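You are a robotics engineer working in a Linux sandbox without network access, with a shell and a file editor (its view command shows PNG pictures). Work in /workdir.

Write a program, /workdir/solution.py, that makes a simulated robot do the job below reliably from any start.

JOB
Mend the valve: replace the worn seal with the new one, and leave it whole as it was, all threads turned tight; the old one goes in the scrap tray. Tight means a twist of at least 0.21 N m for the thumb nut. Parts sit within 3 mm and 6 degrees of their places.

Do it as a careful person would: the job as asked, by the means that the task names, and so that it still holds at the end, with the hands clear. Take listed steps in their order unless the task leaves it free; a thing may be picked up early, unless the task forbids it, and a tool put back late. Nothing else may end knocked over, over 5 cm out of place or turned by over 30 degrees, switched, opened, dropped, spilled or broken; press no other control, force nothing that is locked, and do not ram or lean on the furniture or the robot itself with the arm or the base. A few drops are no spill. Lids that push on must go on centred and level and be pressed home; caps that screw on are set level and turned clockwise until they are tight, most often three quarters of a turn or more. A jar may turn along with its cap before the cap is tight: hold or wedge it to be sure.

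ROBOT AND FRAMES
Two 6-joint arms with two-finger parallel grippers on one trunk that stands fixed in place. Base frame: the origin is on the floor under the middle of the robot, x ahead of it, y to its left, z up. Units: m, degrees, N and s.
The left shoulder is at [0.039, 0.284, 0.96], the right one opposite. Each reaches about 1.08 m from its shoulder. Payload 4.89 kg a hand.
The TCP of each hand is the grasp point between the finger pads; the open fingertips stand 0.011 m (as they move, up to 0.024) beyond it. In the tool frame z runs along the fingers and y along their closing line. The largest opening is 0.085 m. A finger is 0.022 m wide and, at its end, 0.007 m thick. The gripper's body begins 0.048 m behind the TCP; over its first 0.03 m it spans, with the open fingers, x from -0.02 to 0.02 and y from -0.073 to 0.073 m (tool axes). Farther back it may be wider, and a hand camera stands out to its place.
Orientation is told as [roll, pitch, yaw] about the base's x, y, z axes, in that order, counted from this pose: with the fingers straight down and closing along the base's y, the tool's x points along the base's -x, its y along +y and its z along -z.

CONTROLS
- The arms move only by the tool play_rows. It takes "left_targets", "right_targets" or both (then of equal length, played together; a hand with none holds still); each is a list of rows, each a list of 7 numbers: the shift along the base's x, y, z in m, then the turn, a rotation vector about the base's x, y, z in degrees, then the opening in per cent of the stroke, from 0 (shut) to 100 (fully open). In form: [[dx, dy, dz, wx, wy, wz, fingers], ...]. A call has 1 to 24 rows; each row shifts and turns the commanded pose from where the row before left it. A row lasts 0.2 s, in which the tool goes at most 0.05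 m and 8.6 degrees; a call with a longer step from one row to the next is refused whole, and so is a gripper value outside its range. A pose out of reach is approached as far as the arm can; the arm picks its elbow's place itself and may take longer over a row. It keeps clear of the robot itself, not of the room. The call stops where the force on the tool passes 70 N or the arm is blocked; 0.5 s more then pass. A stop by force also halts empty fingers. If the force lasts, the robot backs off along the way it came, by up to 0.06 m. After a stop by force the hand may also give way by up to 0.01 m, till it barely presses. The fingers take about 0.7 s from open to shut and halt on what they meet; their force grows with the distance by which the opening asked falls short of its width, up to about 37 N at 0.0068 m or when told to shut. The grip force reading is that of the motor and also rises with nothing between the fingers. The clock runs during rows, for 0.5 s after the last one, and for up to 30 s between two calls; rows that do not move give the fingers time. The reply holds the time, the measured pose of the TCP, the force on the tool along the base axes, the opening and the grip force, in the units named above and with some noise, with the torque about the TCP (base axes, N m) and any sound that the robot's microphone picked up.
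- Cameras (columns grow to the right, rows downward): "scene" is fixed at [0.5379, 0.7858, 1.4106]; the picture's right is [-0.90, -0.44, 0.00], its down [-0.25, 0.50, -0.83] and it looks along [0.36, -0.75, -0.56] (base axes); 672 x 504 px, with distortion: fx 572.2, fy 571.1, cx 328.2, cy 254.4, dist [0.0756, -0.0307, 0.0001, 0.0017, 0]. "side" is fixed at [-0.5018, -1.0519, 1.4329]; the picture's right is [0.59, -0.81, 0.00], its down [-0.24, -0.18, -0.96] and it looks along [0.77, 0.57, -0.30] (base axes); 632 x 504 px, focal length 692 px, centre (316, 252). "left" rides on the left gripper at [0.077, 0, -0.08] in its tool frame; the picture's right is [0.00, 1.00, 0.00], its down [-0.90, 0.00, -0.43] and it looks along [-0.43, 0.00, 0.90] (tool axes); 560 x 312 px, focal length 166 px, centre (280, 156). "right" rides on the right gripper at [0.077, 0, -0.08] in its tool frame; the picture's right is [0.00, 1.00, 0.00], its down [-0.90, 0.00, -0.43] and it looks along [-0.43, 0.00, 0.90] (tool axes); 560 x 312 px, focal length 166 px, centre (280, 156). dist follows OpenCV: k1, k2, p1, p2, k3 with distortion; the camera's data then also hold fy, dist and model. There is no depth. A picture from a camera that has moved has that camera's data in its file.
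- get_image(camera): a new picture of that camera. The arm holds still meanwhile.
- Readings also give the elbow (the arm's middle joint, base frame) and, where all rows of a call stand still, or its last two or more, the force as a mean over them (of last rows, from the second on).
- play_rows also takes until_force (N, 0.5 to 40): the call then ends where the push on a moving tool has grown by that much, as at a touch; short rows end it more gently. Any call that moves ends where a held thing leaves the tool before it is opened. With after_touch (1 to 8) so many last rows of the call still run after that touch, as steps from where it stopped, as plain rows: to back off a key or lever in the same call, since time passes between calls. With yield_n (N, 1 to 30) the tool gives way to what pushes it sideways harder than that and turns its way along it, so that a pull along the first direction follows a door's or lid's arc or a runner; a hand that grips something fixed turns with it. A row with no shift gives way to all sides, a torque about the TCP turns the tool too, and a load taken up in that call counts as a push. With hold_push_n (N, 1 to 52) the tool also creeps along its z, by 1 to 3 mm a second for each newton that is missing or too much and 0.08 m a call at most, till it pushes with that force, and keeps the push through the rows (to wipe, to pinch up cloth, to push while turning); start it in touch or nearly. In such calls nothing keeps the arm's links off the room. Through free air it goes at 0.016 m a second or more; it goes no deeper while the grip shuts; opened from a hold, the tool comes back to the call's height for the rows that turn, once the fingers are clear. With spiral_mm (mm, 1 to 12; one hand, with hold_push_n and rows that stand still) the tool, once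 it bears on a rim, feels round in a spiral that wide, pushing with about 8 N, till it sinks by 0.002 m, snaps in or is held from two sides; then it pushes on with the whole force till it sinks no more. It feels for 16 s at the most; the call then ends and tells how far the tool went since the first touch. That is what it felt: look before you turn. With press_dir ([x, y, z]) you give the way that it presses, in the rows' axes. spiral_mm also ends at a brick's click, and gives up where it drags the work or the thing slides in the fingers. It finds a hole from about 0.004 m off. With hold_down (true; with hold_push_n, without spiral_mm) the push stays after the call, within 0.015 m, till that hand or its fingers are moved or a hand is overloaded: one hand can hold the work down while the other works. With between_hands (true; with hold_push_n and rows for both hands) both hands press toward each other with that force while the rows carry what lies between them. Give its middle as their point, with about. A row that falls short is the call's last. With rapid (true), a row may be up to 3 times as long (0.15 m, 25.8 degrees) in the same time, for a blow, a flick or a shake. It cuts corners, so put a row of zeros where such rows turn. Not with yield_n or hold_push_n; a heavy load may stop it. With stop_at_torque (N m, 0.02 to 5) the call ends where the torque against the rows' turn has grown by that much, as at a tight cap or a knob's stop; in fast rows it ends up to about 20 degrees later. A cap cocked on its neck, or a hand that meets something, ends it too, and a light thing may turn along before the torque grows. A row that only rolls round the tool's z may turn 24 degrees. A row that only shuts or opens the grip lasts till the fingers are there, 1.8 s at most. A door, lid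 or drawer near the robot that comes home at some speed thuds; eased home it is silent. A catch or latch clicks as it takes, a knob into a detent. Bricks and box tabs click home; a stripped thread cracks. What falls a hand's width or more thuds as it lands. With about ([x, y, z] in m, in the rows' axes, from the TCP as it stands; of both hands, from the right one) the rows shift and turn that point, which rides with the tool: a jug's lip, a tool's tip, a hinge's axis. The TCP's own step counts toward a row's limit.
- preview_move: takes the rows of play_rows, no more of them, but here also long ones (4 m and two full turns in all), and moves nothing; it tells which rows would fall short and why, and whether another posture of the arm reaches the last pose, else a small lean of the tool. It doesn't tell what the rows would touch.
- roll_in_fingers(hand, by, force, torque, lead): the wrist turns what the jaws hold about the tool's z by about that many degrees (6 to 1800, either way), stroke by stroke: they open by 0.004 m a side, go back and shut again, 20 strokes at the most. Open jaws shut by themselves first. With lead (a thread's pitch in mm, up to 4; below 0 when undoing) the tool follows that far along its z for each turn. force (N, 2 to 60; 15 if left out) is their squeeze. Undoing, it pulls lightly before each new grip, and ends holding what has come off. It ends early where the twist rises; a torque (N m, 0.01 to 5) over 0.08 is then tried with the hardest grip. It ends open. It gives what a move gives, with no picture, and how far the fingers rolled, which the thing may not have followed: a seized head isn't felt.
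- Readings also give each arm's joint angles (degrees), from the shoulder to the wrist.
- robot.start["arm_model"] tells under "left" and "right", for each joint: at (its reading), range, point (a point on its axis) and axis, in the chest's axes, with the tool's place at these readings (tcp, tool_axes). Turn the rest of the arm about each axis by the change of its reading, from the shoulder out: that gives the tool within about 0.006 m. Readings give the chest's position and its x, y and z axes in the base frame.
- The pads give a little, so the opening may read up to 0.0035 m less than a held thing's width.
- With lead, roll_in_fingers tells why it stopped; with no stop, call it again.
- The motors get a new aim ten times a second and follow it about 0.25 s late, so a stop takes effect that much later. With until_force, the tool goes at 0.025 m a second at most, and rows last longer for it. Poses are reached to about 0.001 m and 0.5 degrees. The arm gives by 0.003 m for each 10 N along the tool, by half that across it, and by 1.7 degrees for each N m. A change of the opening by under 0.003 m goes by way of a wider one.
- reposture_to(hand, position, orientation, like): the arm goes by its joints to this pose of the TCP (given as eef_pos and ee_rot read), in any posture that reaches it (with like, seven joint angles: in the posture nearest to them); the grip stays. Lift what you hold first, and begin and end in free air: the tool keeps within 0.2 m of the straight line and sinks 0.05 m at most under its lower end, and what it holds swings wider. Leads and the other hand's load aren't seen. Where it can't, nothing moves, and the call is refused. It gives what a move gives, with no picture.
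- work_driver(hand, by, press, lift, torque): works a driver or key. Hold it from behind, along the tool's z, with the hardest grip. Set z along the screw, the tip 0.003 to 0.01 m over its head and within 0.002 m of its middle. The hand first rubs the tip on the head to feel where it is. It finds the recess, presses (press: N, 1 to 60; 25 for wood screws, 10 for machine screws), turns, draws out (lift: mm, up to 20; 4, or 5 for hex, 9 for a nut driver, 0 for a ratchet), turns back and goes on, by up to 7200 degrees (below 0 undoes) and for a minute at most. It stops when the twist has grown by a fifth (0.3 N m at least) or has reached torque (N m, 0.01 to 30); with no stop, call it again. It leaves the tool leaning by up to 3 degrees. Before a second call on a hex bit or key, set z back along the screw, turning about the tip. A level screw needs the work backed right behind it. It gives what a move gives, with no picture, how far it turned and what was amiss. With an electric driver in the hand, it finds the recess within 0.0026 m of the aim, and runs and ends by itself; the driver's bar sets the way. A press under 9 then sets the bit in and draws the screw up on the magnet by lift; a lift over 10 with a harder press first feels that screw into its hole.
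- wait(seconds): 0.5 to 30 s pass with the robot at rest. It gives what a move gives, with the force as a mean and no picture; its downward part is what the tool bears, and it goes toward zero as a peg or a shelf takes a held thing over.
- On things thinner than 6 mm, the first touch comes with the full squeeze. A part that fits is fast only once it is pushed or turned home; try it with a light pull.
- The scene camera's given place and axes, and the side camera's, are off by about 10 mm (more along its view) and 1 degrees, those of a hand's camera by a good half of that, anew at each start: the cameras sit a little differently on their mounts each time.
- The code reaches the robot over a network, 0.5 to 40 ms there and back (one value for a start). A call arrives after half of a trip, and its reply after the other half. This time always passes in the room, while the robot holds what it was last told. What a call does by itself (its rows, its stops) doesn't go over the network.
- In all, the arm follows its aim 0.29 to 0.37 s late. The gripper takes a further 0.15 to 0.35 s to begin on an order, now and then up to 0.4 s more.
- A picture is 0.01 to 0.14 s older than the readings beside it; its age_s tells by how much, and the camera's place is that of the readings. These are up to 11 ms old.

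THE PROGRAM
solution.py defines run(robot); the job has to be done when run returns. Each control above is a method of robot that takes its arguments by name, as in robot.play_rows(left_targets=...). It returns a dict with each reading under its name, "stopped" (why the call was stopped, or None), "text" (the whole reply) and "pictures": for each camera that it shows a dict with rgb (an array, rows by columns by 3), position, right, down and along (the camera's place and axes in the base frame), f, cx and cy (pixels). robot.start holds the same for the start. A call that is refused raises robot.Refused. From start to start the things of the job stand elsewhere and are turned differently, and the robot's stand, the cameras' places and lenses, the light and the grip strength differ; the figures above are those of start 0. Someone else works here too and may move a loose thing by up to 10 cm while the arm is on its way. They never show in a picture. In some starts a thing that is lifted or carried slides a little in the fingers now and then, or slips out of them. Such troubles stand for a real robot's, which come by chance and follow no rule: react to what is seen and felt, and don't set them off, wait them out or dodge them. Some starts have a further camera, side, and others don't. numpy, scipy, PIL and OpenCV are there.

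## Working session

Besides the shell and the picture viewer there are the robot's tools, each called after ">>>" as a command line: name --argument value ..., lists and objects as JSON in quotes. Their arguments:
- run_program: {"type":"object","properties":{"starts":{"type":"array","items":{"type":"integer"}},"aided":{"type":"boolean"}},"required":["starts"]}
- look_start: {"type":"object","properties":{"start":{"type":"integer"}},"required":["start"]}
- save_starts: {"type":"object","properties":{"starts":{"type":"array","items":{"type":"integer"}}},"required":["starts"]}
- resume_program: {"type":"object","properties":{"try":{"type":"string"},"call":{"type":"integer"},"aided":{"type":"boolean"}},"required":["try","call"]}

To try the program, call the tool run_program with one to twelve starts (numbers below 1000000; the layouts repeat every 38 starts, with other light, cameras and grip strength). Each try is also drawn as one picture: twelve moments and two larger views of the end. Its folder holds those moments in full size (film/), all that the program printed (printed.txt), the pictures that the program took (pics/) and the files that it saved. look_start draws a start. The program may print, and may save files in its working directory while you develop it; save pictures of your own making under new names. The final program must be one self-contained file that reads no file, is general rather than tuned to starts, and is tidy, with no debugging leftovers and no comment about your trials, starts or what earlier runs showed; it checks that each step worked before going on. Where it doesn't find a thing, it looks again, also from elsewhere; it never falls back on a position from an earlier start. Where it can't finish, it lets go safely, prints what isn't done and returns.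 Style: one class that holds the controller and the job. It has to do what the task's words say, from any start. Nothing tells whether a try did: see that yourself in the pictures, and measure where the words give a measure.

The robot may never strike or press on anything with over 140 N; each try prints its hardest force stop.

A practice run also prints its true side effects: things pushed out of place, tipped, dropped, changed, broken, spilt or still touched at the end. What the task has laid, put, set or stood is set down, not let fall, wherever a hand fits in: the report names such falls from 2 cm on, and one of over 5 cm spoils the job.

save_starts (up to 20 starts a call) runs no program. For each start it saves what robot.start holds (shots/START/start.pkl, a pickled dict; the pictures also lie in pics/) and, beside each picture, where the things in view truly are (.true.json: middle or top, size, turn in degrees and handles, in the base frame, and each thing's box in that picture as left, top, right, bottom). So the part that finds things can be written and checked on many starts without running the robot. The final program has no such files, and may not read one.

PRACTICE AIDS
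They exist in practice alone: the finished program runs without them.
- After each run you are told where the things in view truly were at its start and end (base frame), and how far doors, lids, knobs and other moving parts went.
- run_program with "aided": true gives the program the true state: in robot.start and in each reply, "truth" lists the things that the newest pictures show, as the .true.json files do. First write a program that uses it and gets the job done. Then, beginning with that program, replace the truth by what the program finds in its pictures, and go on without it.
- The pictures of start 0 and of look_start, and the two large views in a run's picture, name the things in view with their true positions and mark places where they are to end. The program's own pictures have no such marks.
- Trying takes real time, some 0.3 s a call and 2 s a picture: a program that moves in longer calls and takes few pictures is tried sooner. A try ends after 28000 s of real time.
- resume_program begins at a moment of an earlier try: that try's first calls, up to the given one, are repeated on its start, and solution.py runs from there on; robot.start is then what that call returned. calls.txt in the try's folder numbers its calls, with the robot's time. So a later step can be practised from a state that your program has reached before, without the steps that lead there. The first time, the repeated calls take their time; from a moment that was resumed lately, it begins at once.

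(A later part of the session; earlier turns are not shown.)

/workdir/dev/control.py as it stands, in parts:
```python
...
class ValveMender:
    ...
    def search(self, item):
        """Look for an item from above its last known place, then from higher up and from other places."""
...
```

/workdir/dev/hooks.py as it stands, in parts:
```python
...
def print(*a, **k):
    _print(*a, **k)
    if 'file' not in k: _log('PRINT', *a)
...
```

```bash
cd /workdir && sed -n 330,603p dev/vision.py; cat dev/res.sh; ls runs | tail -30
```

```text
    return (part['footprint'](x, y) & (z > 0) & (z < part['top'])).any() or any(
        (((points > low) & (points < high)).all(1)
         & (norm(points[:, :2] - (low + high)[:2] / 2, axis=1) < ((high - low)[0] / 2 if is_round else 1))).any()
        for is_round, low, high in part['solids'])


# ---------------------------------------------------------------- pictures

def likeness(log):
    """For each colour, how much each pixel has it, from 0 to 1. Grey is cooler than the wooden table, white also lighter."""
    red, green, blue = np.moveaxis(log, -1, 0)
    cool, light = blue - red - np.percentile(blue - red, 25), green - np.median(green)
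    values = dict(blue=(blue - red - 0.1) / 0.25,
                  red=(red - green - np.maximum(green - blue, 0) - 0.12) / 0.25,
                  yellow=(2 * green - red - blue - 0.12) / 0.22,
                  grey=np.minimum((cool - 0.08) / 0.16, (0.85 - cool) / 0.15))
    values['white'] = np.minimum(values['grey'], (light + 0.15) / 0.3)
    return {colour: np.clip(value, 0, 1).astype(np.float32) for colour, value in values.items()}


def camera_of(picture):
    camera = pose(*picture['position'])
    camera[:3, :3] = Rotation.from_matrix(np.column_stack([picture['right'], picture['down'], picture['along']])).as_matrix()
    return camera


def make_view(picture, camera, hand=None, opening=None):
    """A picture made ready for measuring; hand is the pose of the hand that carries its camera."""
    rgb = picture['rgb']
    matrix = np.array([[picture['f'], 0, picture['cx'] - 0.5], [0, picture.get('fy', picture['f']), picture['cy'] - 0.5], [0, 0, 1]])
    if picture.get('dist') is not None:
        rgb = cv2.undistort(rgb, matrix, np.array(picture['dist'], float))
    light = rgb.astype(np.float32) + 12
    return dict(likeness=likeness(np.log(light)), tone=np.sqrt(light), matrix=matrix, camera=camera,
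                hand=hand, gripper=[] if hand is None else gripper_solids(opening))


def project(view, points, camera=None):
    local = apply(inv(view['camera'] if camera is None else camera), points)
    return (local @ view['matrix'].T)[:, :2] / np.maximum(local[:, 2:], 1e-3)


def in_sight(view, points):
    """Which points fall in the picture and clear of the gripper."""
    height, width = view['tone'].shape[:2]
    pixels = project(view, points)
    result = ((pixels > 3) & (pixels < [width - 4, height - 4])).all(1)
    if view['gripper']:
        to_hand = inv(view['hand'])
        result[result] = ~hidden(view['gripper'], apply(to_hand, view['camera'][:3, 3]), apply(to_hand, points[result]))
    return result


def behind_valve(eye, points):
    """Which of the points the valve's body hides."""
    rays = (eye - points) / norm(eye - points, axis=1, keepdims=True)
    x, y, z = (points + np.geomspace(0.003, 0.11, 18)[:, None, None] * rays).T
    return (z < relief(x, y) - 0.002).any(1)


def sample(image, pixels):
    pixels = pixels.astype(np.float32)
    return cv2.remap(image, pixels[..., 0], pixels[..., 1], cv2.INTER_CUBIC, borderMode=cv2.BORDER_REPLICATE)


def ranked(scored):
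    """The poses of (score, pose) pairs, the best first."""
    return [place for _, place in sorted(scored, key=lambda pair: -pair[0])]


def candidates(views, part, plane, span, count=1, fineness=40):
    """Poses of a part that stands on a plane, within span of the plane's origin: (score, pose), best first."""
    cell = max(part['radius'] / fineness, span / 170, 0.0008)
    margin = 0.012 + 2 * cell
    half = int((part['radius'] + margin) / cell)
    axis = np.arange(-int(span / cell) - half, int(span / cell) + half + 1) * cell
    x, y = np.meshgrid(axis, axis, indexing='ij')
    faces = [apply(plane, np.column_stack([x.ravel(), y.ravel(), np.full(x.size, part[face])])) for face in ('top', 'bottom') if face in part]
    seen, like = np.zeros((2, *x.shape), np.float32)
    for view in views:
        weight = np.min([in_sight(view, points) for points in faces], 0).reshape(x.shape) / len(views)
        seen += weight
        like += weight * np.min([sample(view['likeness'][part['colour']], project(view, points).reshape(*x.shape, 2))
                                 for points in faces], 0)
    u, v = np.meshgrid(*[np.arange(-half, half + 1) * cell] * 2, indexing='ij')
    yaws = [0] if part is ROTOR else np.arange(0, max(part['period'], 1), 6.0) - part['period'] / 2
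    scores = []
    for yaw in np.radians(yaws):
        inside = part['footprint'](u * np.cos(yaw) + v * np.sin(yaw), v * np.cos(yaw) - u * np.sin(yaw))
        away = cv2.distanceTransform((~inside).astype(np.uint8), cv2.DIST_L2, 3) * cell
        means = []
        for mask in (inside, (away > 0) & (away < margin)):
            kernel = (mask / mask.sum()).astype(np.float32)
            share = cv2.matchTemplate(seen, kernel, cv2.TM_CCORR)
            means.append(cv2.matchTemplate(like, kernel, cv2.TM_CCORR) / np.maximum(share, 0.6))
        scores.append(means[0] - means[1])
    best, turn = np.max(scores, 0), np.argmax(scores, 0)
    result = []
    for _ in range(count):
        i, j = np.unravel_index(best.argmax(), best.shape)
        if best[i, j] < 0.2:
            break
        result.append((best[i, j], plane @ pose(axis[i + half], axis[j + half], 0, yaws[turn[i, j]])))
        cv2.circle(best, (int(j), int(i)), half // 2, 0, -1)
    return result


def colour_share(view, part, place):
    """How much of a part's upper face, where it is in sight, has the part's colour."""
    x, y = np.meshgrid(*[np.linspace(-part['radius'], part['radius'], 50)] * 2)
    inside = part['footprint'](x, y)
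    points = apply(place, np.column_stack([x[inside], y[inside], np.full(inside.sum(), part['top'])]))
    points = points[in_sight(view, points) & ~behind_valve(view['camera'][:3, 3], points)]
    if len(points) < 0.25 * inside.sum():
        return 0.0
    return sample(view['likeness'][part['colour']], project(view, points)[None]).mean()


def overlap(view, part, place):
    """How well the silhouette of a part's solids and the patch of its colour in the picture coincide."""
    corners = project(view, outline(part, place))
    pixels = np.stack(np.meshgrid(*np.linspace(corners.min(0) - 6, corners.max(0) + 6, 50).T), -1)
    camera = inv(place) @ view['camera']
    far = apply(camera, np.insert(pixels.reshape(-1, 2), 2, 1, axis=1) @ inv(view['matrix']).T)
    inside = hidden(part['solids'], camera[:3, 3], far)
    like = sample(view['likeness'][part['colour']], pixels).ravel()
    return like[inside].sum() / (np.maximum(like, inside).sum() + 1)


def socket_shows(view, place):
    """Whether the upper face of the handle's hub has a dark middle."""
    face = raised(level(place @ pose(z=0.0127)), 0.013)
    tones = sample(view['tone'], project(view, apply(face, np.vstack([np.zeros(3), circle(0.0105, 0)[:, :3]])))[None])[0].mean(1)
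    return tones[0] < 0.75 * np.median(tones)


def merit(views, part, place):
    """What, besides its edges, speaks for a part's pose; None if the pose is ruled out."""
    share = min(colour_share(view, part, place) for view in views)
    x, y, z = outline(part, place).T
    if share < 0.5 or (z < np.where(np.hypot(x, y) < 0.05, FLOOR, TABLE) - 0.008).any():
        return None
    if part is NEW_SEAL or part is WORN_SEAL:       # only its hub tells which face is seen
        hub = fit(views, dict(part, edges=HUB_TOP), place, (0.0005,) * 3 + (0,) * 3, reaches=(2, 1.5))[2]
        return 0.1 * share + 0.3 * (hub - 0.46) * (hub > 0)
    if part is TRAY:
        return 0.1 * share
    match = np.mean([overlap(view, part, place) for view in views])
    if match < 0.5:
        return None
    if part is not HANDLE:
        return (2 if part is NUT else 1) * match
    upside_down = lie_of(part, place) is part['lies'][-1]
    return 0.06 * upright(part, place) + 0.3 * np.mean([socket_shows(view, place) == upside_down for view in views])


def match_edges(view, part, place, camera, reach):
    """For each visible edge point: its index, the picture's edge within reach (pixels), its normal and strength."""
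    edges = moved(part['edges'], place)
    eye = apply(inv(place), camera[:3, 3])
    visible = in_sight(dict(view, camera=camera), edges[:, :3]) & ~hidden(part['solids'], eye, part['edges'][:, :3])
    if part is not CLOSED_VALVE:
        visible &= ~behind_valve(camera[:3, 3], edges[:, :3])
    index = np.flatnonzero(visible)
    if not len(index):
        return index, np.zeros((0, 2)), np.zeros((0, 2)), np.zeros(0)
    pixels = project(view, edges[index, :3], camera)
    tangent = project(view, edges[index, :3] + 1e-4 * edges[index, 3:], camera) - pixels
    tangent /= norm(tangent, axis=1, keepdims=True) + 1e-12
    normal = tangent[:, ::-1] * [1, -1]
    offsets = np.arange(-reach - 1, reach + 1.01, 0.25)
    across = pixels[:, None] + offsets[None, :, None] * normal[:, None]
    profile = np.median([sample(view['tone'], across + shift * tangent[:, None]) for shift in (-1, 0, 1)], axis=0)
    slope = norm(profile[:, 6:] - profile[:, :-6], axis=2)
    left, middle, right = slope[:, :-2], slope[:, 1:-1], slope[:, 2:]
    offsets = offsets[4:-4]
    merit = np.sqrt(middle) * (middle >= left) * (middle >= right) * np.exp(-(offsets / reach) ** 2)
    rows, peak = np.arange(len(index)), merit.argmax(1)
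    left, middle, right = left[rows, peak], middle[rows, peak], right[rows, peak]
    shift = offsets[peak] + 0.125 * np.clip((right - left) / np.maximum(2 * middle - left - right, 1e-6), -1, 1)
    return index, pixels + shift[:, None] * normal, normal, middle * (merit[rows, peak] > 0)


def fit(views, part, start, spread, frame=None, mount_spread=(0,) * 6, reaches=(6, 4, 2.5, 1.5, 1.5)):
    """Fit a part's pose, and the cameras' common mounting error, to the edges in the views.

    The spreads tell how far each may shift and turn, the part's in the axes of frame. Returns the pose,
    the mounting error and the share of the visible edges that the pictures bear out.
    """
    frame = start if frame is None else frame
    local = inv(frame) @ start
    scale = np.array([*spread, *mount_spread], float)
    free = np.flatnonzero(scale)

    def state(values):
        steps = np.zeros(12)
        steps[free] = values * scale[free]
        return frame @ twist(steps[:6]) @ local, twist(steps[6:])

    def misses(values):
        place, mount = state(values)
        return np.concatenate([
            ((project(view, apply(place, part['edges'][index, :3]), view['camera'] @ mount) - target) * normal).sum(1)
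            for view, (index, target, normal, _) in zip(views, matches)])

    values = np.zeros(len(free))
    for reach in reaches:
        place, mount = state(values)
        matches = [match_edges(view, part, place, view['camera'] @ mount, reach) for view in views]
        trust = np.clip(np.concatenate([match[3] for match in matches]) / 1.5, 0, 1) ** 2
        for _ in range(4):
            miss = misses(values)
            slopes = np.column_stack([(misses(values + 1e-3 * unit) - miss) / 1e-3 for unit in np.eye(len(free))])
            weighted = slopes.T * trust / (1 + (miss / (0.25 * reach)) ** 2)
            values = values - np.linalg.solve(weighted @ slopes + np.eye(len(free)), weighted @ miss + values)
    support = np.sum(np.minimum(4 * trust, 1) * np.exp(-(misses(values) / 0.8) ** 2)) / max(len(trust), 0.3 * len(part['edges']))
    return *state(values), support


def slants(lean, count):
    return [pose(yaw=yaw, pitch=lean) @ pose(yaw=-yaw) for yaw in np.arange(count) * 360 / count]


FIRM, LOOSE = (0.004, 0.004, 0.0015, 0.7, 0.7, 5), (0.006, 0.006, 0.006, 8, 8, 8)     # spreads of a guess
LEDGES = (-0.088, -0.028, -0.012, 0, 0.012, 0.025, 0.04)        # heights at which a part may come to lie on the valve
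ASKEW = [pose()] + slants(20, 6)
SLANTS = ASKEW + slants(40, 12) + slants(60, 15) + slants(80, 18)


def recognise(views, part, starts, spread=FIRM, least=0.45):
    """The poses, fitted from the starts, that the views bear out in edges and colour; the best comes first."""
    found = []
    for start in starts:
        place, _, support = fit(views, part, start, spread, frame=level(start))
        bonus = merit(views, part, place) if support > least else None
        if bonus is not None:
            found.append((support + bonus, place))
    return ranked(found)


def patches(views, part, around, span, feet, count):
    """Places near a point where the colour suggests the part, with its foot at one of some heights; the best comes first."""
    def borne(x, y, z):
        inward = 1 - part['radius'] / max(np.hypot(x, y), part['radius'])
        return relief(x, y) - 0.03 < z < relief(inward * x, inward * y) + 0.07

    found = [candidate for foot in feet for candidate in candidates(views, part, pose(*around[:2], foot), span, count)]
    return [place for place in ranked(found) if borne(*place[:3, 3])][:count]


def patches_on_table(view, part, span):
    eye, axis = view['camera'][:3, 3], view['camera'][:3, 2]
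    return patches([view], part, eye + axis * (TABLE - eye[2]) / axis[2], span, [TABLE], 6)


def guesses(part, places):
    """The poses in which a part may lie at some places; on the valve also askew."""
    return [level(place) @ lean @ pose(yaw=yaw_of(place) + yaw) @ way['rest'] for place in places
            for lean in (ASKEW if place[2, 3] > TABLE and part is not NUT else ASKEW[:1])
            for way in part['lies'] for yaw in way['yaws']]


def tumbled(views, part, around):
    """The poses, at any slant and either way up, in which a disc may be near a point."""
    found, thickness = [], part['top']
    for slant in SLANTS:
        rays = [view['camera'][:3, 3] - around for view in views]
        facing = [view for view, ray in zip(views, rays) if abs(ray @ slant[:3, 2]) > 0.2 * norm(ray)]
        planes = [pose(*around) @ slant @ pose(z=depth - thickness) for depth in np.arange(-0.048, 0.049, 0.012) if facing]
        found += sorted((best for plane in planes for best in candidates(facing, part, plane, 0.04, fineness=20)),
                        key=lambda candidate: -candidate[0])[:2]
    places = [(score, place @ pose(z=thickness, pitch=flip) @ pose(z=-thickness / 2)) for score, place in found for flip in (0, 180)]
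    best = ranked((score + np.mean([overlap(view, part, place) for view in views]), place) for score, place in places)[:32]
    return [fit(views, part, place, (0.01,) * 3 + (12,) * 3, reaches=(12, 9, 6))[0] for place in best]
#!/bin/bash
# summary of natural runs: res.sh RUN
for d in /workdir/runs/$1_start*; do echo "$(basename $d): $(grep -E 'PRINT' $d/log.txt | cut -c1-90 | sed 's/ *PRINT//' | tr '\n' ';')"; done
022_start38
022_start39
023_start0
023_start1
023_start2
023_start3
023_start4
023_start5
023_start6
023_start7
023_start8
023_start9
024_start0
024_start10
024_start11
024_start14
024_start3
024_start7
025_start40
025_start41
025_start42
025_start43
025_start44
025_start45
025_start46
025_start47
025_start48
025_start49
025_start50
025_start51
```

```bash
cd /workdir && for s in 47 50; do echo == $s; awk '/> put_in new seal/,/> fasten left/' runs/025_start$s/log.txt | grep -E "insert|until_force|spiral|hold_push|note|measure|release" | cut -c1-215 | head -60; done
```

```text
== 47
  507.8    note new seal   [ 100.7  244.  -100.     0.     0.    -1.6] truth yaw 118 tilt 0 err [-0.2  0.1  0.2] snap
  510.5    play  10 {'until_force': 8} l [ 99.2 245.9 -42.    0.1  -0.2  -1.6] F[0.4, -0.4, 0.3] T[-0.03, 0.02, 0.02] op 42.2/0  
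  512.4    play  6 {'until_force': 6} l [101.6 242.7 -69.5  -0.1   0.1  -1.2] F[0.2, -0.4, 0.1] T[0.0, 0.01, -0.01] op 42.2/0  
  516.4    play  3 {'until_force': 20} l [100.9 243.2 -58.7  -0.1   0.1  -1.7] F[-0.1, -0.4, 0.1] T[-0.01, 0.0, 0.0] op 21.8/40  
  516.4   > insert new seal 
  523.8    measure_hold new seal held [ -0.3   0.5 -30.2  -0.1  -0.5   0. ] [(0.69, 0.98), (0.69, -1), (0.62, -1), (0.62, -1), 10] truth yaw 120 tilt 0 err [0.7 0.4 0.2]
  528.0    play  3 {'until_force': 4} l [ 2.5 -0.7 30.6  0.3  0.5 -0. ] F[0.2, 1.1, 0.6] T[-0.02, -0.03, -0.03] op 21.8/40 STOP stopped in row 3 (left hand): the force on the tool changed by as much as was asked; th
  529.2    play  3 {'hold_push_n': 4, 'press_dir': [0, 0, -1]} l [ 2.5 -0.6 30.3  0.1  0.3 -0. ] F[-1.3, 0.9, 3.3] T[-0.14, -0.05, -0.03] op 21.8/41  
  536.0    play  3 {'hold_push_n': 6, 'press_dir': [0, 0, -1], 'spiral_mm': 3} l [ 0.5 -1.2  3.5  2.2  2.   2.9] F[-0.2, 0.5, 0.4] T[-0.03, 0.01, 0.03] op 21.8/41 STOP stopped in row 3 (left hand): it sank and bears
  536.0    > release new seal
  539.3   note new seal   [ -0.8   0.1 -28.    0.    0.    3.7] truth yaw 124 tilt 0 err [0.2 0.8 0.2] snap
  550.1    note rotor   [   1.5 -319.8 -100.     0.     0.    -1. ] truth yaw -0 tilt 0 err [-0.2 -0.2 -0.7] snap
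  553.7    play  10 {'until_force': 8} r [   2.4 -321.5   13.    -0.1   -0.2   -1.3] F[-0.1, -0.1, 1.0] T[0.0, -0.02, 0.0] op 30.7/0  
  555.5    play  6 {'until_force': 6} r [   1.2 -320.   -16.1   -0.1   -0.2   -0.8] F[-0.8, -0.1, -0.3] T[-0.01, -0.01, 0.02] op 30.7/0  
  558.2    play  3 {'until_force': 20} r [   1.3 -319.5   -5.4    0.2   -0.    -0.8] F[0.0, -0.3, -0.8] T[-0.01, -0.01, 0.03] op 11.2/41  
  558.2   > insert rotor 
  565.4    measure_hold rotor held [ -0.    0.  -83.5  -0.1   0.1   0. ] [(0.77, 0.95), (0.77, -1), 2] truth yaw -0 tilt 0 err [-0.1  0.5 -0.6]
  569.3    play  3 {'until_force': 4} r [-1.1 -0.5 80.5  0.2 -0.1 -0.2] F[-0.1, -0.2, -1.7] T[-0.02, 0.02, 0.0] op 10.8/41  
  570.6    play  3 {'until_force': 4} r [-0.4 -1.5 76.5  0.2 -0.1 -0.2] F[0.8, 0.8, -1.5] T[-0.01, -0.01, 0.05] op 10.8/40  
  572.2    play  3 {'until_force': 4} r [-0.4  0.5 72.6 -0.3 -0.1  0.3] F[0.1, 0.6, -1.7] T[0.02, -0.02, 0.01] op 10.8/41 STOP stopped in row 3 (right hand): the force on the tool changed by as much as was asked; th
  573.4    play  3 {'hold_push_n': 4, 'press_dir': [0, 0, -1]} r [-0.1  0.6 68.2 -0.3 -0.1  0.3] F[-0.9, 0.4, -0.7] T[0.0, 0.0, 0.01] op 10.8/41  
  591.3    play  3 {'hold_push_n': 6, 'press_dir': [0, 0, -1], 'spiral_mm': 3} r [ 0.6  2.6 60.7 -0.9 -0.5  1.1] F[-4.1, -0.3, 6.0] T[0.07, 0.03, 0.18] op 10.8/40  ['the right tool went since the first touch: [0.000
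  591.3    > release rotor
  595.5   note rotor   [  0.6   2.5 -23.    0.    0.    5.7] truth yaw 2 tilt 0 err [-0.5  0.1 -0.7] snap
  604.5    note cover   [  -0.6 -501.3 -100.     0.     0.     0.1] truth yaw -0 tilt 0 err [ 0.1  0.3 -0.7] snap
  608.1    play  10 {'until_force': 8} r [   0.1 -503.3  -36.3    0.2    0.2   -0.3] F[0.6, 0.3, -0.3] T[0.01, 0.05, -0.04] op 60.4/0  
  610.0    play  6 {'until_force': 6} r [  -1.  -501.5  -63.8    0.    -0.5    0.3] F[0.4, -0.1, -1.2] T[-0.01, 0.03, 0.03] op 60.4/0  
  614.3    play  3 {'until_force': 20} r [  -0.5 -500.9  -53.4   -0.2   -0.     0.3] F[-0.4, 0.0, -2.0] T[0.02, 0.01, 0.03] op 40.0/40  
  614.3   > insert cover 
  616.1    play  1  r [   1.5 -503.1  -17.3   -0.2   -0.1    0.3] F[-0.9, -0.6, 0.6] T[-0.01, -0.02, 0.02] op 0.0/33 STOP stopped in row 1 (right hand): the held thing left the tool; the commanded pose is now the me
  616.1  PRINT Trouble: the right hand was stopped (stopped in row 1 (right hand): the held thing left the tool; the commanded pose is now the measured one).
  632.9     note cover   [   2.3 -504.5 -100.     0.     0.    -0.4] truth yaw -1 tilt 0 err [-0.   0.1 -0.7] snap
  668.4    note cover   [   2.1 -504.1 -100.     0.     0.    -0.4] truth yaw -1 tilt 0 err [-0.2  0.5 -0.7] snap
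  672.0    play  10 {'until_force': 8} r [   0.6 -503.8  -36.     0.     0.1   -0.2] F[0.0, -0.8, 0.2] T[-0.03, 0.03, -0.01] op 60.2/0  
  673.9    play  6 {'until_force': 6} r [   1.1 -503.2  -64.5    0.3   -0.2   -0.7] F[0.6, 0.4, 0.0] T[0.01, -0.03, -0.03] op 60.2/0  
  678.2    play  3 {'until_force': 20} r [   1.3 -503.5  -52.5    0.     0.2   -0.2] F[0.2, 0.6, -1.1] T[0.0, 0.01, 0.01] op 39.8/41  
  678.2   > insert cover 
  686.4    measure_hold cover held [  0.9   0.5 -34.2   0.2  -0.2  -0.4] [(0.77, 0.95), (0.77, -1), (0.63, -1), (0.6, -1), 10] truth yaw -0 tilt 0 err [ 0.6 -0.   0.4]
  689.7    play  3 {'until_force': 4} r [-0.9  3.  83.  -0.4  0.2  0.4] F[0.0, 0.7, -2.0] T[0.01, -0.02, 0.0] op 39.8/41  
  690.7    play  2 {'until_force': 4} r [ 0.1  1.8 78.9  0.2  0.1  0.4] F[0.1, -0.3, -2.1] T[0.03, -0.03, -0.02] op 39.8/41  
  692.0    play  3 {'until_force': 4} r [ 0.2  2.  74.4 -0.4 -0.1  0.4] F[0.1, -0.6, -2.2] T[0.0, 0.0, 0.0] op 39.8/41  
  693.3    play  3 {'until_force': 4} r [-1.1  2.4 69.5 -0.2  0.7  0.4] F[0.4, -1.3, -1.7] T[-0.01, 0.01, -0.01] op 39.8/40  
  694.5    play  3 {'until_force': 4} r [-1.1  2.3 68.   0.1  0.2  0.4] F[0.0, 1.1, -1.2] T[0.06, 0.02, 0.03] op 39.8/40 STOP stopped in row 3 (right hand): the force on the tool changed by as much as was asked; the
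  695.8    play  3 {'hold_push_n': 4, 'press_dir': [0, 0, -1]} r [-0.7  2.4 63.2 -0.   0.2  0.4] F[-0.2, 0.3, -1.8] T[0.02, 0.0, 0.02] op 39.8/40  
  706.5    play  3 {'hold_push_n': 6, 'press_dir': [0, 0, -1], 'spiral_mm': 3} r [ 0.5 -1.  34.1  0.   0.3 -1.4] F[0.6, -0.1, 1.7] T[-0.25, 0.08, 0.01] op 39.8/40 STOP stopped in row 3 (right hand): it sank and bear
  706.5    > release cover
  709.9   note cover   [ 1.1 -1.   0.   0.   0.   0.1] truth yaw -0 tilt 0 err [ 0.1 -0.3 -0.7] snap
== 50
  483.2    note new seal   [ -37.1  225.7 -100.     0.     0.    -3.4] truth yaw -123 tilt 0 err [-0.3 -0.5 -0.1] snap
  486.1    play  10 {'until_force': 8} l [-36.7 225.8 -43.4  -0.1   0.   -3.4] F[0.2, -0.3, -1.0] T[-0.01, 0.03, 0.03] op 42.1/0  
  488.0    play  6 {'until_force': 6} l [-36.2 225.6 -69.3  -0.1   0.   -3.4] F[0.0, 0.2, -0.8] T[-0.02, -0.01, -0.01] op 42.1/0  
  493.7    play  3 {'until_force': 20} l [-37.4 225.3 -58.7   0.1  -0.1  -3.4] F[0.7, 0.0, -0.5] T[0.01, -0.04, -0.01] op 21.5/37  
  493.7   > insert new seal 
  500.1    measure_hold new seal held [ -1.    0.  -33.9   0.   -0.3  -3.3] [(0.72, 0.99), (0.72, -1), (0.71, -1), (0.67, -1), 10] truth yaw -123 tilt 0 err [-0.4  0.1  0.5]
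  502.7    play  3 {'until_force': 4} l [ 1.6  0.3 31.2 -0.   0.1  3.2] F[0.1, -0.1, 0.4] T[0.01, 0.01, 0.02] op 21.5/37  
  504.1    play  3 {'until_force': 4} l [ 1.7 -0.9 27.7 -0.   0.8  3.2] F[0.3, 0.5, 0.0] T[0.03, 0.01, -0.03] op 21.5/37  
  505.4    play  3 {'until_force': 4} l [ 1.  -0.1 21.9 -0.   0.1  3.7] F[-0.7, 0.0, 1.1] T[-0.01, 0.03, -0.01] op 21.5/37  
  506.7    play  3 {'until_force': 4} l [ 1.9  1.  16.  -0.   0.1  3.2] F[-0.7, 0.5, 0.3] T[0.0, -0.01, -0.02] op 21.5/37  
  508.1    play  3 {'until_force': 4} l [ 1.2  0.3 12.1 -0.   0.8  3.2] F[0.3, 0.0, -0.9] T[-0.01, -0.01, -0.02] op 21.5/37  
  509.4    play  3 {'until_force': 4} l [ 0.4 -0.8  6.8 -0.   0.1  3.2] F[1.0, -0.1, -0.9] T[0.0, -0.03, -0.01] op 21.5/36  
  510.5    play  3 {'until_force': 4} l [ 0.9  0.   5.8 -0.   0.1  3.2] F[-0.8, -0.1, 0.0] T[0.03, -0.01, -0.06] op 21.5/36 STOP stopped in row 3 (left hand): the force on the tool changed by as much as was asked; t
  510.5    > release new seal
  513.8   note new seal   [ -0.5  -0.2 -28.    0.    0.   -0. ] truth yaw -120 tilt 0 err [-0.5 -0.4 -0.1] snap
  525.1    note rotor   [  -0.6 -320.1 -100.     0.     0.     0.1] truth yaw 0 tilt 0 err [ 0.2 -0.1  0. ] snap
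  528.8    play  10 {'until_force': 8} r [   0.2 -320.8   10.6   -0.3    0.3    0.5] F[0.3, -0.6, -1.3] T[0.0, -0.01, 0.03] op 30.8/0  
  530.8    play  6 {'until_force': 6} r [   0.3 -320.7  -15.1    0.1   -0.1   -0. ] F[0.0, -0.4, -0.6] T[0.0, -0.01, 0.0] op 30.8/0  
  534.6    play  3 {'until_force': 20} r [  -1.8 -320.    -4.5   -0.3    0.3    0.5] F[0.2, -0.4, -1.0] T[0.01, 0.0, 0.01] op 10.8/37  
  534.6   > insert rotor 
  541.0    measure_hold rotor held [ -0.1  -0.1 -83.2   0.2   0.2  -0. ] [(0.79, 0.99), (0.77, 0.98), 2] truth yaw 0 tilt 0 err [-0.4 -0.6  1.1]
  544.3    play  3 {'until_force': 4} r [ 0.  -0.2 80.  -0.3 -0.5 -0. ] F[-0.1, 0.4, -2.4] T[0.03, -0.01, 0.01] op 10.8/37  
  545.5    play  2 {'until_force': 4} r [-0.8  0.7 76.4 -0.  -0.1 -0. ] F[0.3, -0.6, -1.2] T[-0.06, 0.01, 0.01] op 10.8/37  
  546.7    play  3 {'until_force': 4} r [ 0.2  0.5 75.6 -0.  -0.1 -0. ] F[-1.3, 0.4, -1.5] T[-0.02, 0.0, -0.04] op 10.8/37 STOP stopped in row 3 (right hand): the force on the tool changed by as much as was asked; t
  548.1    play  3 {'hold_push_n': 4, 'press_dir': [0, 0, -1]} r [ 0.3  0.5 70.9  0.1 -0.1 -0. ] F[0.6, 0.6, -2.2] T[0.01, 0.03, 0.0] op 10.8/37  
  556.0    play  3 {'hold_push_n': 6, 'press_dir': [0, 0, -1], 'spiral_mm': 3} r [-1.2 -3.8 64.6  0.6 -0.6  1.6] F[-0.5, 0.3, 2.8] T[-0.11, 0.1, 0.02] op 11.3/37 STOP stopped in row 3 (right hand): it sank and bears
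  573.3    play  3 {'hold_push_n': 6, 'press_dir': [0, 0, -1], 'spiral_mm': 3} r [-2.1 -1.6 63.5  0.9 -1.1  4.9] F[-1.4, 0.1, 6.0] T[-0.04, 0.06, -0.13] op 11.0/37  ['the right tool went since the first touch: [-0.0
  584.9    play  3 {'hold_push_n': 6, 'press_dir': [0, 0, -1], 'spiral_mm': 3} r [-0.3 -3.5 64.4  1.6 -1.1  9.9] F[-0.2, 0.9, 1.1] T[-0.03, 0.03, 0.05] op 11.4/37 STOP stopped in row 3 (right hand): it sank and bear
  586.6    play  5 {'until_force': 20} r [ 0.3 -3.2 87.9  1.7 -1.2  9.9] F[-0.5, 0.8, -1.3] T[-0.06, 0.0, -0.01] op 11.4/37  
  587.7    measure_hold rotor held [ -0.8  -0.1 -88.8   0.3   0.9  -0. ] [(0.81, 0.99), (0.81, -1), 2] truth yaw 0 tilt 1 err [-0.1  0.3  1.3]
  590.1    play  3 {'until_force': 4} r [-0.2  0.9 86.8 -0.2 -1.1 -0. ] F[-0.3, 0.6, -0.9] T[0.0, 0.0, 0.0] op 10.9/37  
  591.5    play  3 {'until_force': 4} r [ 0.2 -0.5 82.2 -0.2 -1.1 -0. ] F[-0.5, 0.6, -1.2] T[0.02, 0.02, -0.01] op 10.9/38  
  592.8    play  3 {'until_force': 4} r [-1.5  0.1 76.2 -0.6 -0.7  0.4] F[-0.9, 0.0, -0.3] T[0.0, -0.03, 0.0] op 10.9/36  
  594.1    play  3 {'until_force': 4} r [-0.7  1.7 72.5 -0.2 -1.  -0. ] F[-0.6, 0.0, -1.4] T[0.03, -0.03, -0.01] op 10.9/37  
  595.4    play  3 {'until_force': 4} r [-0.8  0.7 66.8 -0.1 -1.  -0. ] F[-0.3, 0.4, 0.0] T[0.05, 0.02, -0.02] op 10.9/37  
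  596.7    play  3 {'until_force': 4} r [-0.5  0.4 66.6 -0.1 -1.  -0. ] F[0.0, 0.1, 0.4] T[0.03, 0.03, 0.01] op 10.9/37 STOP stopped in row 3 (right hand): the force on the tool changed by as much as was asked; the 
  596.7    > release rotor
  600.2   note rotor   [  1.2  -0.3 -23.    0.    0.   -5.5] truth yaw 0 tilt 0 err [ 1.3 -0.3  0. ] snap
  606.7    note cover   [   0.7 -500.7 -100.     0.     0.    -0.1] truth yaw 0 tilt 0 err [0.3 0.3 0. ] snap
  610.5    play  10 {'until_force': 8} r [   1.3 -503.4  -37.     0.3   -0.2   -0. ] F[0.2, -1.1, 0.4] T[-0.02, -0.02, 0.02] op 60.7/0  
  612.4    play  6 {'until_force': 6} r [   0.3 -501.3  -64.5    0.1    0.1   -0.3] F[-0.9, -0.3, 0.4] T[-0.01, 0.05, 0.03] op 60.7/0  
  615.8    play  3 {'until_force': 20} r [   1.1 -500.9  -52.2    0.1    0.1   -0.3] F[0.5, 0.0, -1.4] T[0.0, 0.02, 0.02] op 39.9/36  
  615.8   > insert cover 
  624.4    measure_hold cover held [  0.5  -0.  -34.9  -0.1  -0.    0.4] [(0.77, 0.95), (0.77, -1), (0.77, -1), (0.61, -1), 10] truth yaw 0 tilt 0 err [ 0.4 -0.2  0.7]
  627.0    play  3 {'until_force': 4} r [ 0.5 -0.5 85.   0.1 -0.1 -0.4] F[0.1, 0.1, -2.5] T[-0.01, -0.04, 0.02] op 39.9/36  
  628.3    play  3 {'until_force': 4} r [ 0.3  0.  79.1 -0.3  0.2 -0.4] F[-0.2, 0.0, -1.6] T[-0.01, 0.03, -0.01] op 39.9/37  
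  629.7    play  3 {'until_force': 4} r [ 0.  -0.8 74.8  0.4  0.3  0.1] F[0.0, -0.1, -2.2] T[0.0, -0.01, 0.02] op 39.9/37  
  631.0    play  3 {'until_force': 4} r [ 1.   0.1 70.2  0.1 -0.1 -0.4] F[-0.1, -0.7, -1.7] T[0.01, -0.01, 0.02] op 39.9/37  
  632.3    play  3 {'until_force': 4} r [ 0.  -0.7 65.2  0.1 -0.1 -0.4] F[-0.5, -0.3, -1.4] T[-0.01, -0.01, 0.0] op 39.9/37  
  633.7    play  3 {'until_force': 4} r [ 0.8  0.2 59.4  0.1 -0.1 -0.4] F[-0.6, 0.4, -0.8] T[0.01, 0.02, 0.0] op 39.9/36  
  635.0    play  3 {'until_force': 4} r [-0.4  0.3 55.   0.1  0.6 -0.4] F[0.4, 1.2, -2.1] T[-0.03, -0.01, -0.02] op 39.9/37  
  636.3    play  3 {'until_force': 4} r [-0.9 -0.3 49.9  0.1 -0.1  0.1] F[0.2, -0.6, -1.5] T[-0.04, -0.01, -0.02] op 39.9/36  
  637.7    play  3 {'until_force': 4} r [-0.2  0.4 44.8  0.1 -0.1 -0.4] F[-0.8, 0.8, -1.8] T[-0.01, 0.04, 0.01] op 39.9/37  
  639.0    play  3 {'until_force': 4} r [-0.6 -0.1 40.6  0.1 -0.1 -0.4] F[-0.1, -0.2, -2.4] T[-0.02, 0.05, 0.01] op 39.9/36  
  640.7    play  5 {'until_force': 4} r [-0.4 -0.4 35.5  0.1 -0.1 -0.4] F[0.1, 0.1, -1.3] T[-0.02, -0.03, -0.03] op 39.9/36 STOP stopped in row 5 (right hand): the force on the tool changed by as much as was asked; 
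  640.7    > release cover
  644.0   note cover   [ 0.3 -0.2  0.   0.   0.  -0.1] truth yaw 0 tilt 0 err [ 0.4 -0.2  0. ] snap
```

```bash
cd /workdir; cat dev/th.py
```

```text
import sys,pickle,glob
run=sys.argv[1]; names=sys.argv[2].split(','); a,b=int(sys.argv[3]),int(sys.argv[4])
for n in range(a,b+1):
    try: p,cam,hand,op,truth,valve=pickle.load(open(f'/workdir/runs/{run}/v{n:03d}.pkl','rb'))
    except FileNotFoundError: break
    print(n,' | '.join('%s %s y%.0f t%s'%(t['name'],[round((c-v)*1000) for c,v in zip(t['centre'],valve[:3,3])],t['yaw']+90,t['tilt']) for t in truth or [] if any(k in t['name'] for k in names)))
```

```bash
cd /workdir && cat > dev/t60.py <<'EOF'
import glob,re,sys,collections
import numpy as np
st=collections.defaultdict(list)
for d in sorted(sum([glob.glob(f'runs/{r}_start*') for r in sys.argv[1:]],[])):
    L=open(d+'/log.txt').read().split('\n'); cur=None
    for l in L:
        m=re.search(r'> insert (.*\S)',l)
        if m: cur=dict(name=m.group(1).replace('left ','').replace('right ',''),d=d,ev=[]); st[cur['name']].append(cur); continue
        if cur is None: continue
        if '> release' in l or 'PRINT' in l: cur=None; continue
        m=re.search(r'measure_hold .* held \[(.*?)\]',l)
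        if m: cur['hz']=float(m.group(1).split()[2]); cur['ev'].append('M'); continue
        m=re.search(r"play +\d+ (\{.*?\})? *[lr] \[(.*?)\]",l)
        if m and 'hz' in cur and m.group(1):
            z=float(m.group(2).split()[2])+cur['hz']-{'nut':15.2,'cover':0,'rotor':-23,'new seal':-28,'handle':33.3}[cur['name']]
            if 'spiral' in m.group(1): cur['ev'].append('S%.0f'%z)
            elif 'hold_push' in m.group(1): cur['ev'].append('p%.0f'%z)
            elif 'STOP' in l: cur['ev'].append('%.0f'%z)
            elif "'until_force': 20" in m.group(1): cur['ev'].append('^')
for k,v in st.items():
    print(k,len(v)); print('  '+' | '.join(' '.join(c['ev'][1:]) for c in v))
EOF
python dev/t60.py 022 025
```

```text
new seal 25
  28 p28 S-0 | -0 | 22 p17 S-0 | 16 p13 S-0 | 1 | 28 p28 S1 | 20 p18 S-1 | -0 | -0 | -0 | 1 | 0 | 0 | 0 | 0 | 0 | 0 | 28 p24 S0 | 0 | 0 | 28 p28 S1 | 0 | -0 | -0 | 0
rotor 31
  -0 | -1 | 0 |  | 1 | 1 | -0 | 1 | -0 | -1 | 1 | 0 | 11 p7 S-2 | 0 | 1 | 1 | -0 | -1 | 0 | 14 p13 S-0 | 2 | 14 p10 S2 | 1 | 2 | 2 | 0 | 12 p8 S0 | 1 | 1 | 15 p11 S4 S3 S4 ^ M 1 | -0
cover 24
  1 | 0 | 0 | 34 p30 S-0 | 34 p29 S-1 | 0 | 35 p30 S0 | 0 | 1 | 34 p34 S0 | 0 | 0 | 0 | 0 | 1 | 0 | 0 | 0 |  | 34 p29 S-0 | 34 p30 S0 | 26 p26 26 26 26 26 26 25 26 26 26 ^ M 1 | 1 | 34 p29 S-0
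nut 49
  10 p10 S2 | 10 p10 S2 S2 ^ M 10 p10 S2 | 4 p0 | 7 p4 S-1 | 0 | 10 p6 S2 S2 ^ M 9 p9 S1 | -0 | 1 | 1 | 0 | 1 | -0 | 0 | 1 | 0 | -0 | 0 | -0 | 0 | 0 | 0 | -1 | 8 p3 S0 | 0 | 0 |  | 1 | 0 | 9 p5 S2 | -1 | 1 | -0 | 0 | 0 | 8 p6 S1 | -1 | -0 |  |  | 0 | 0 | 8 p4 S-0 | 8 p2 S0 | 1 | 8 p5 S0 | 2 | 0 | 8 p3 S0 | -1
handle 24
  0 | 1 | 1 | 3 | 16 p16 S1 | 1 | 1 | 1 | 2 | 1 | 2 | 2 | 1 |  | 1 | 1 | 2 | 9 p7 S1 | 1 | 5 | 5 | 1 | 1 | 2
```

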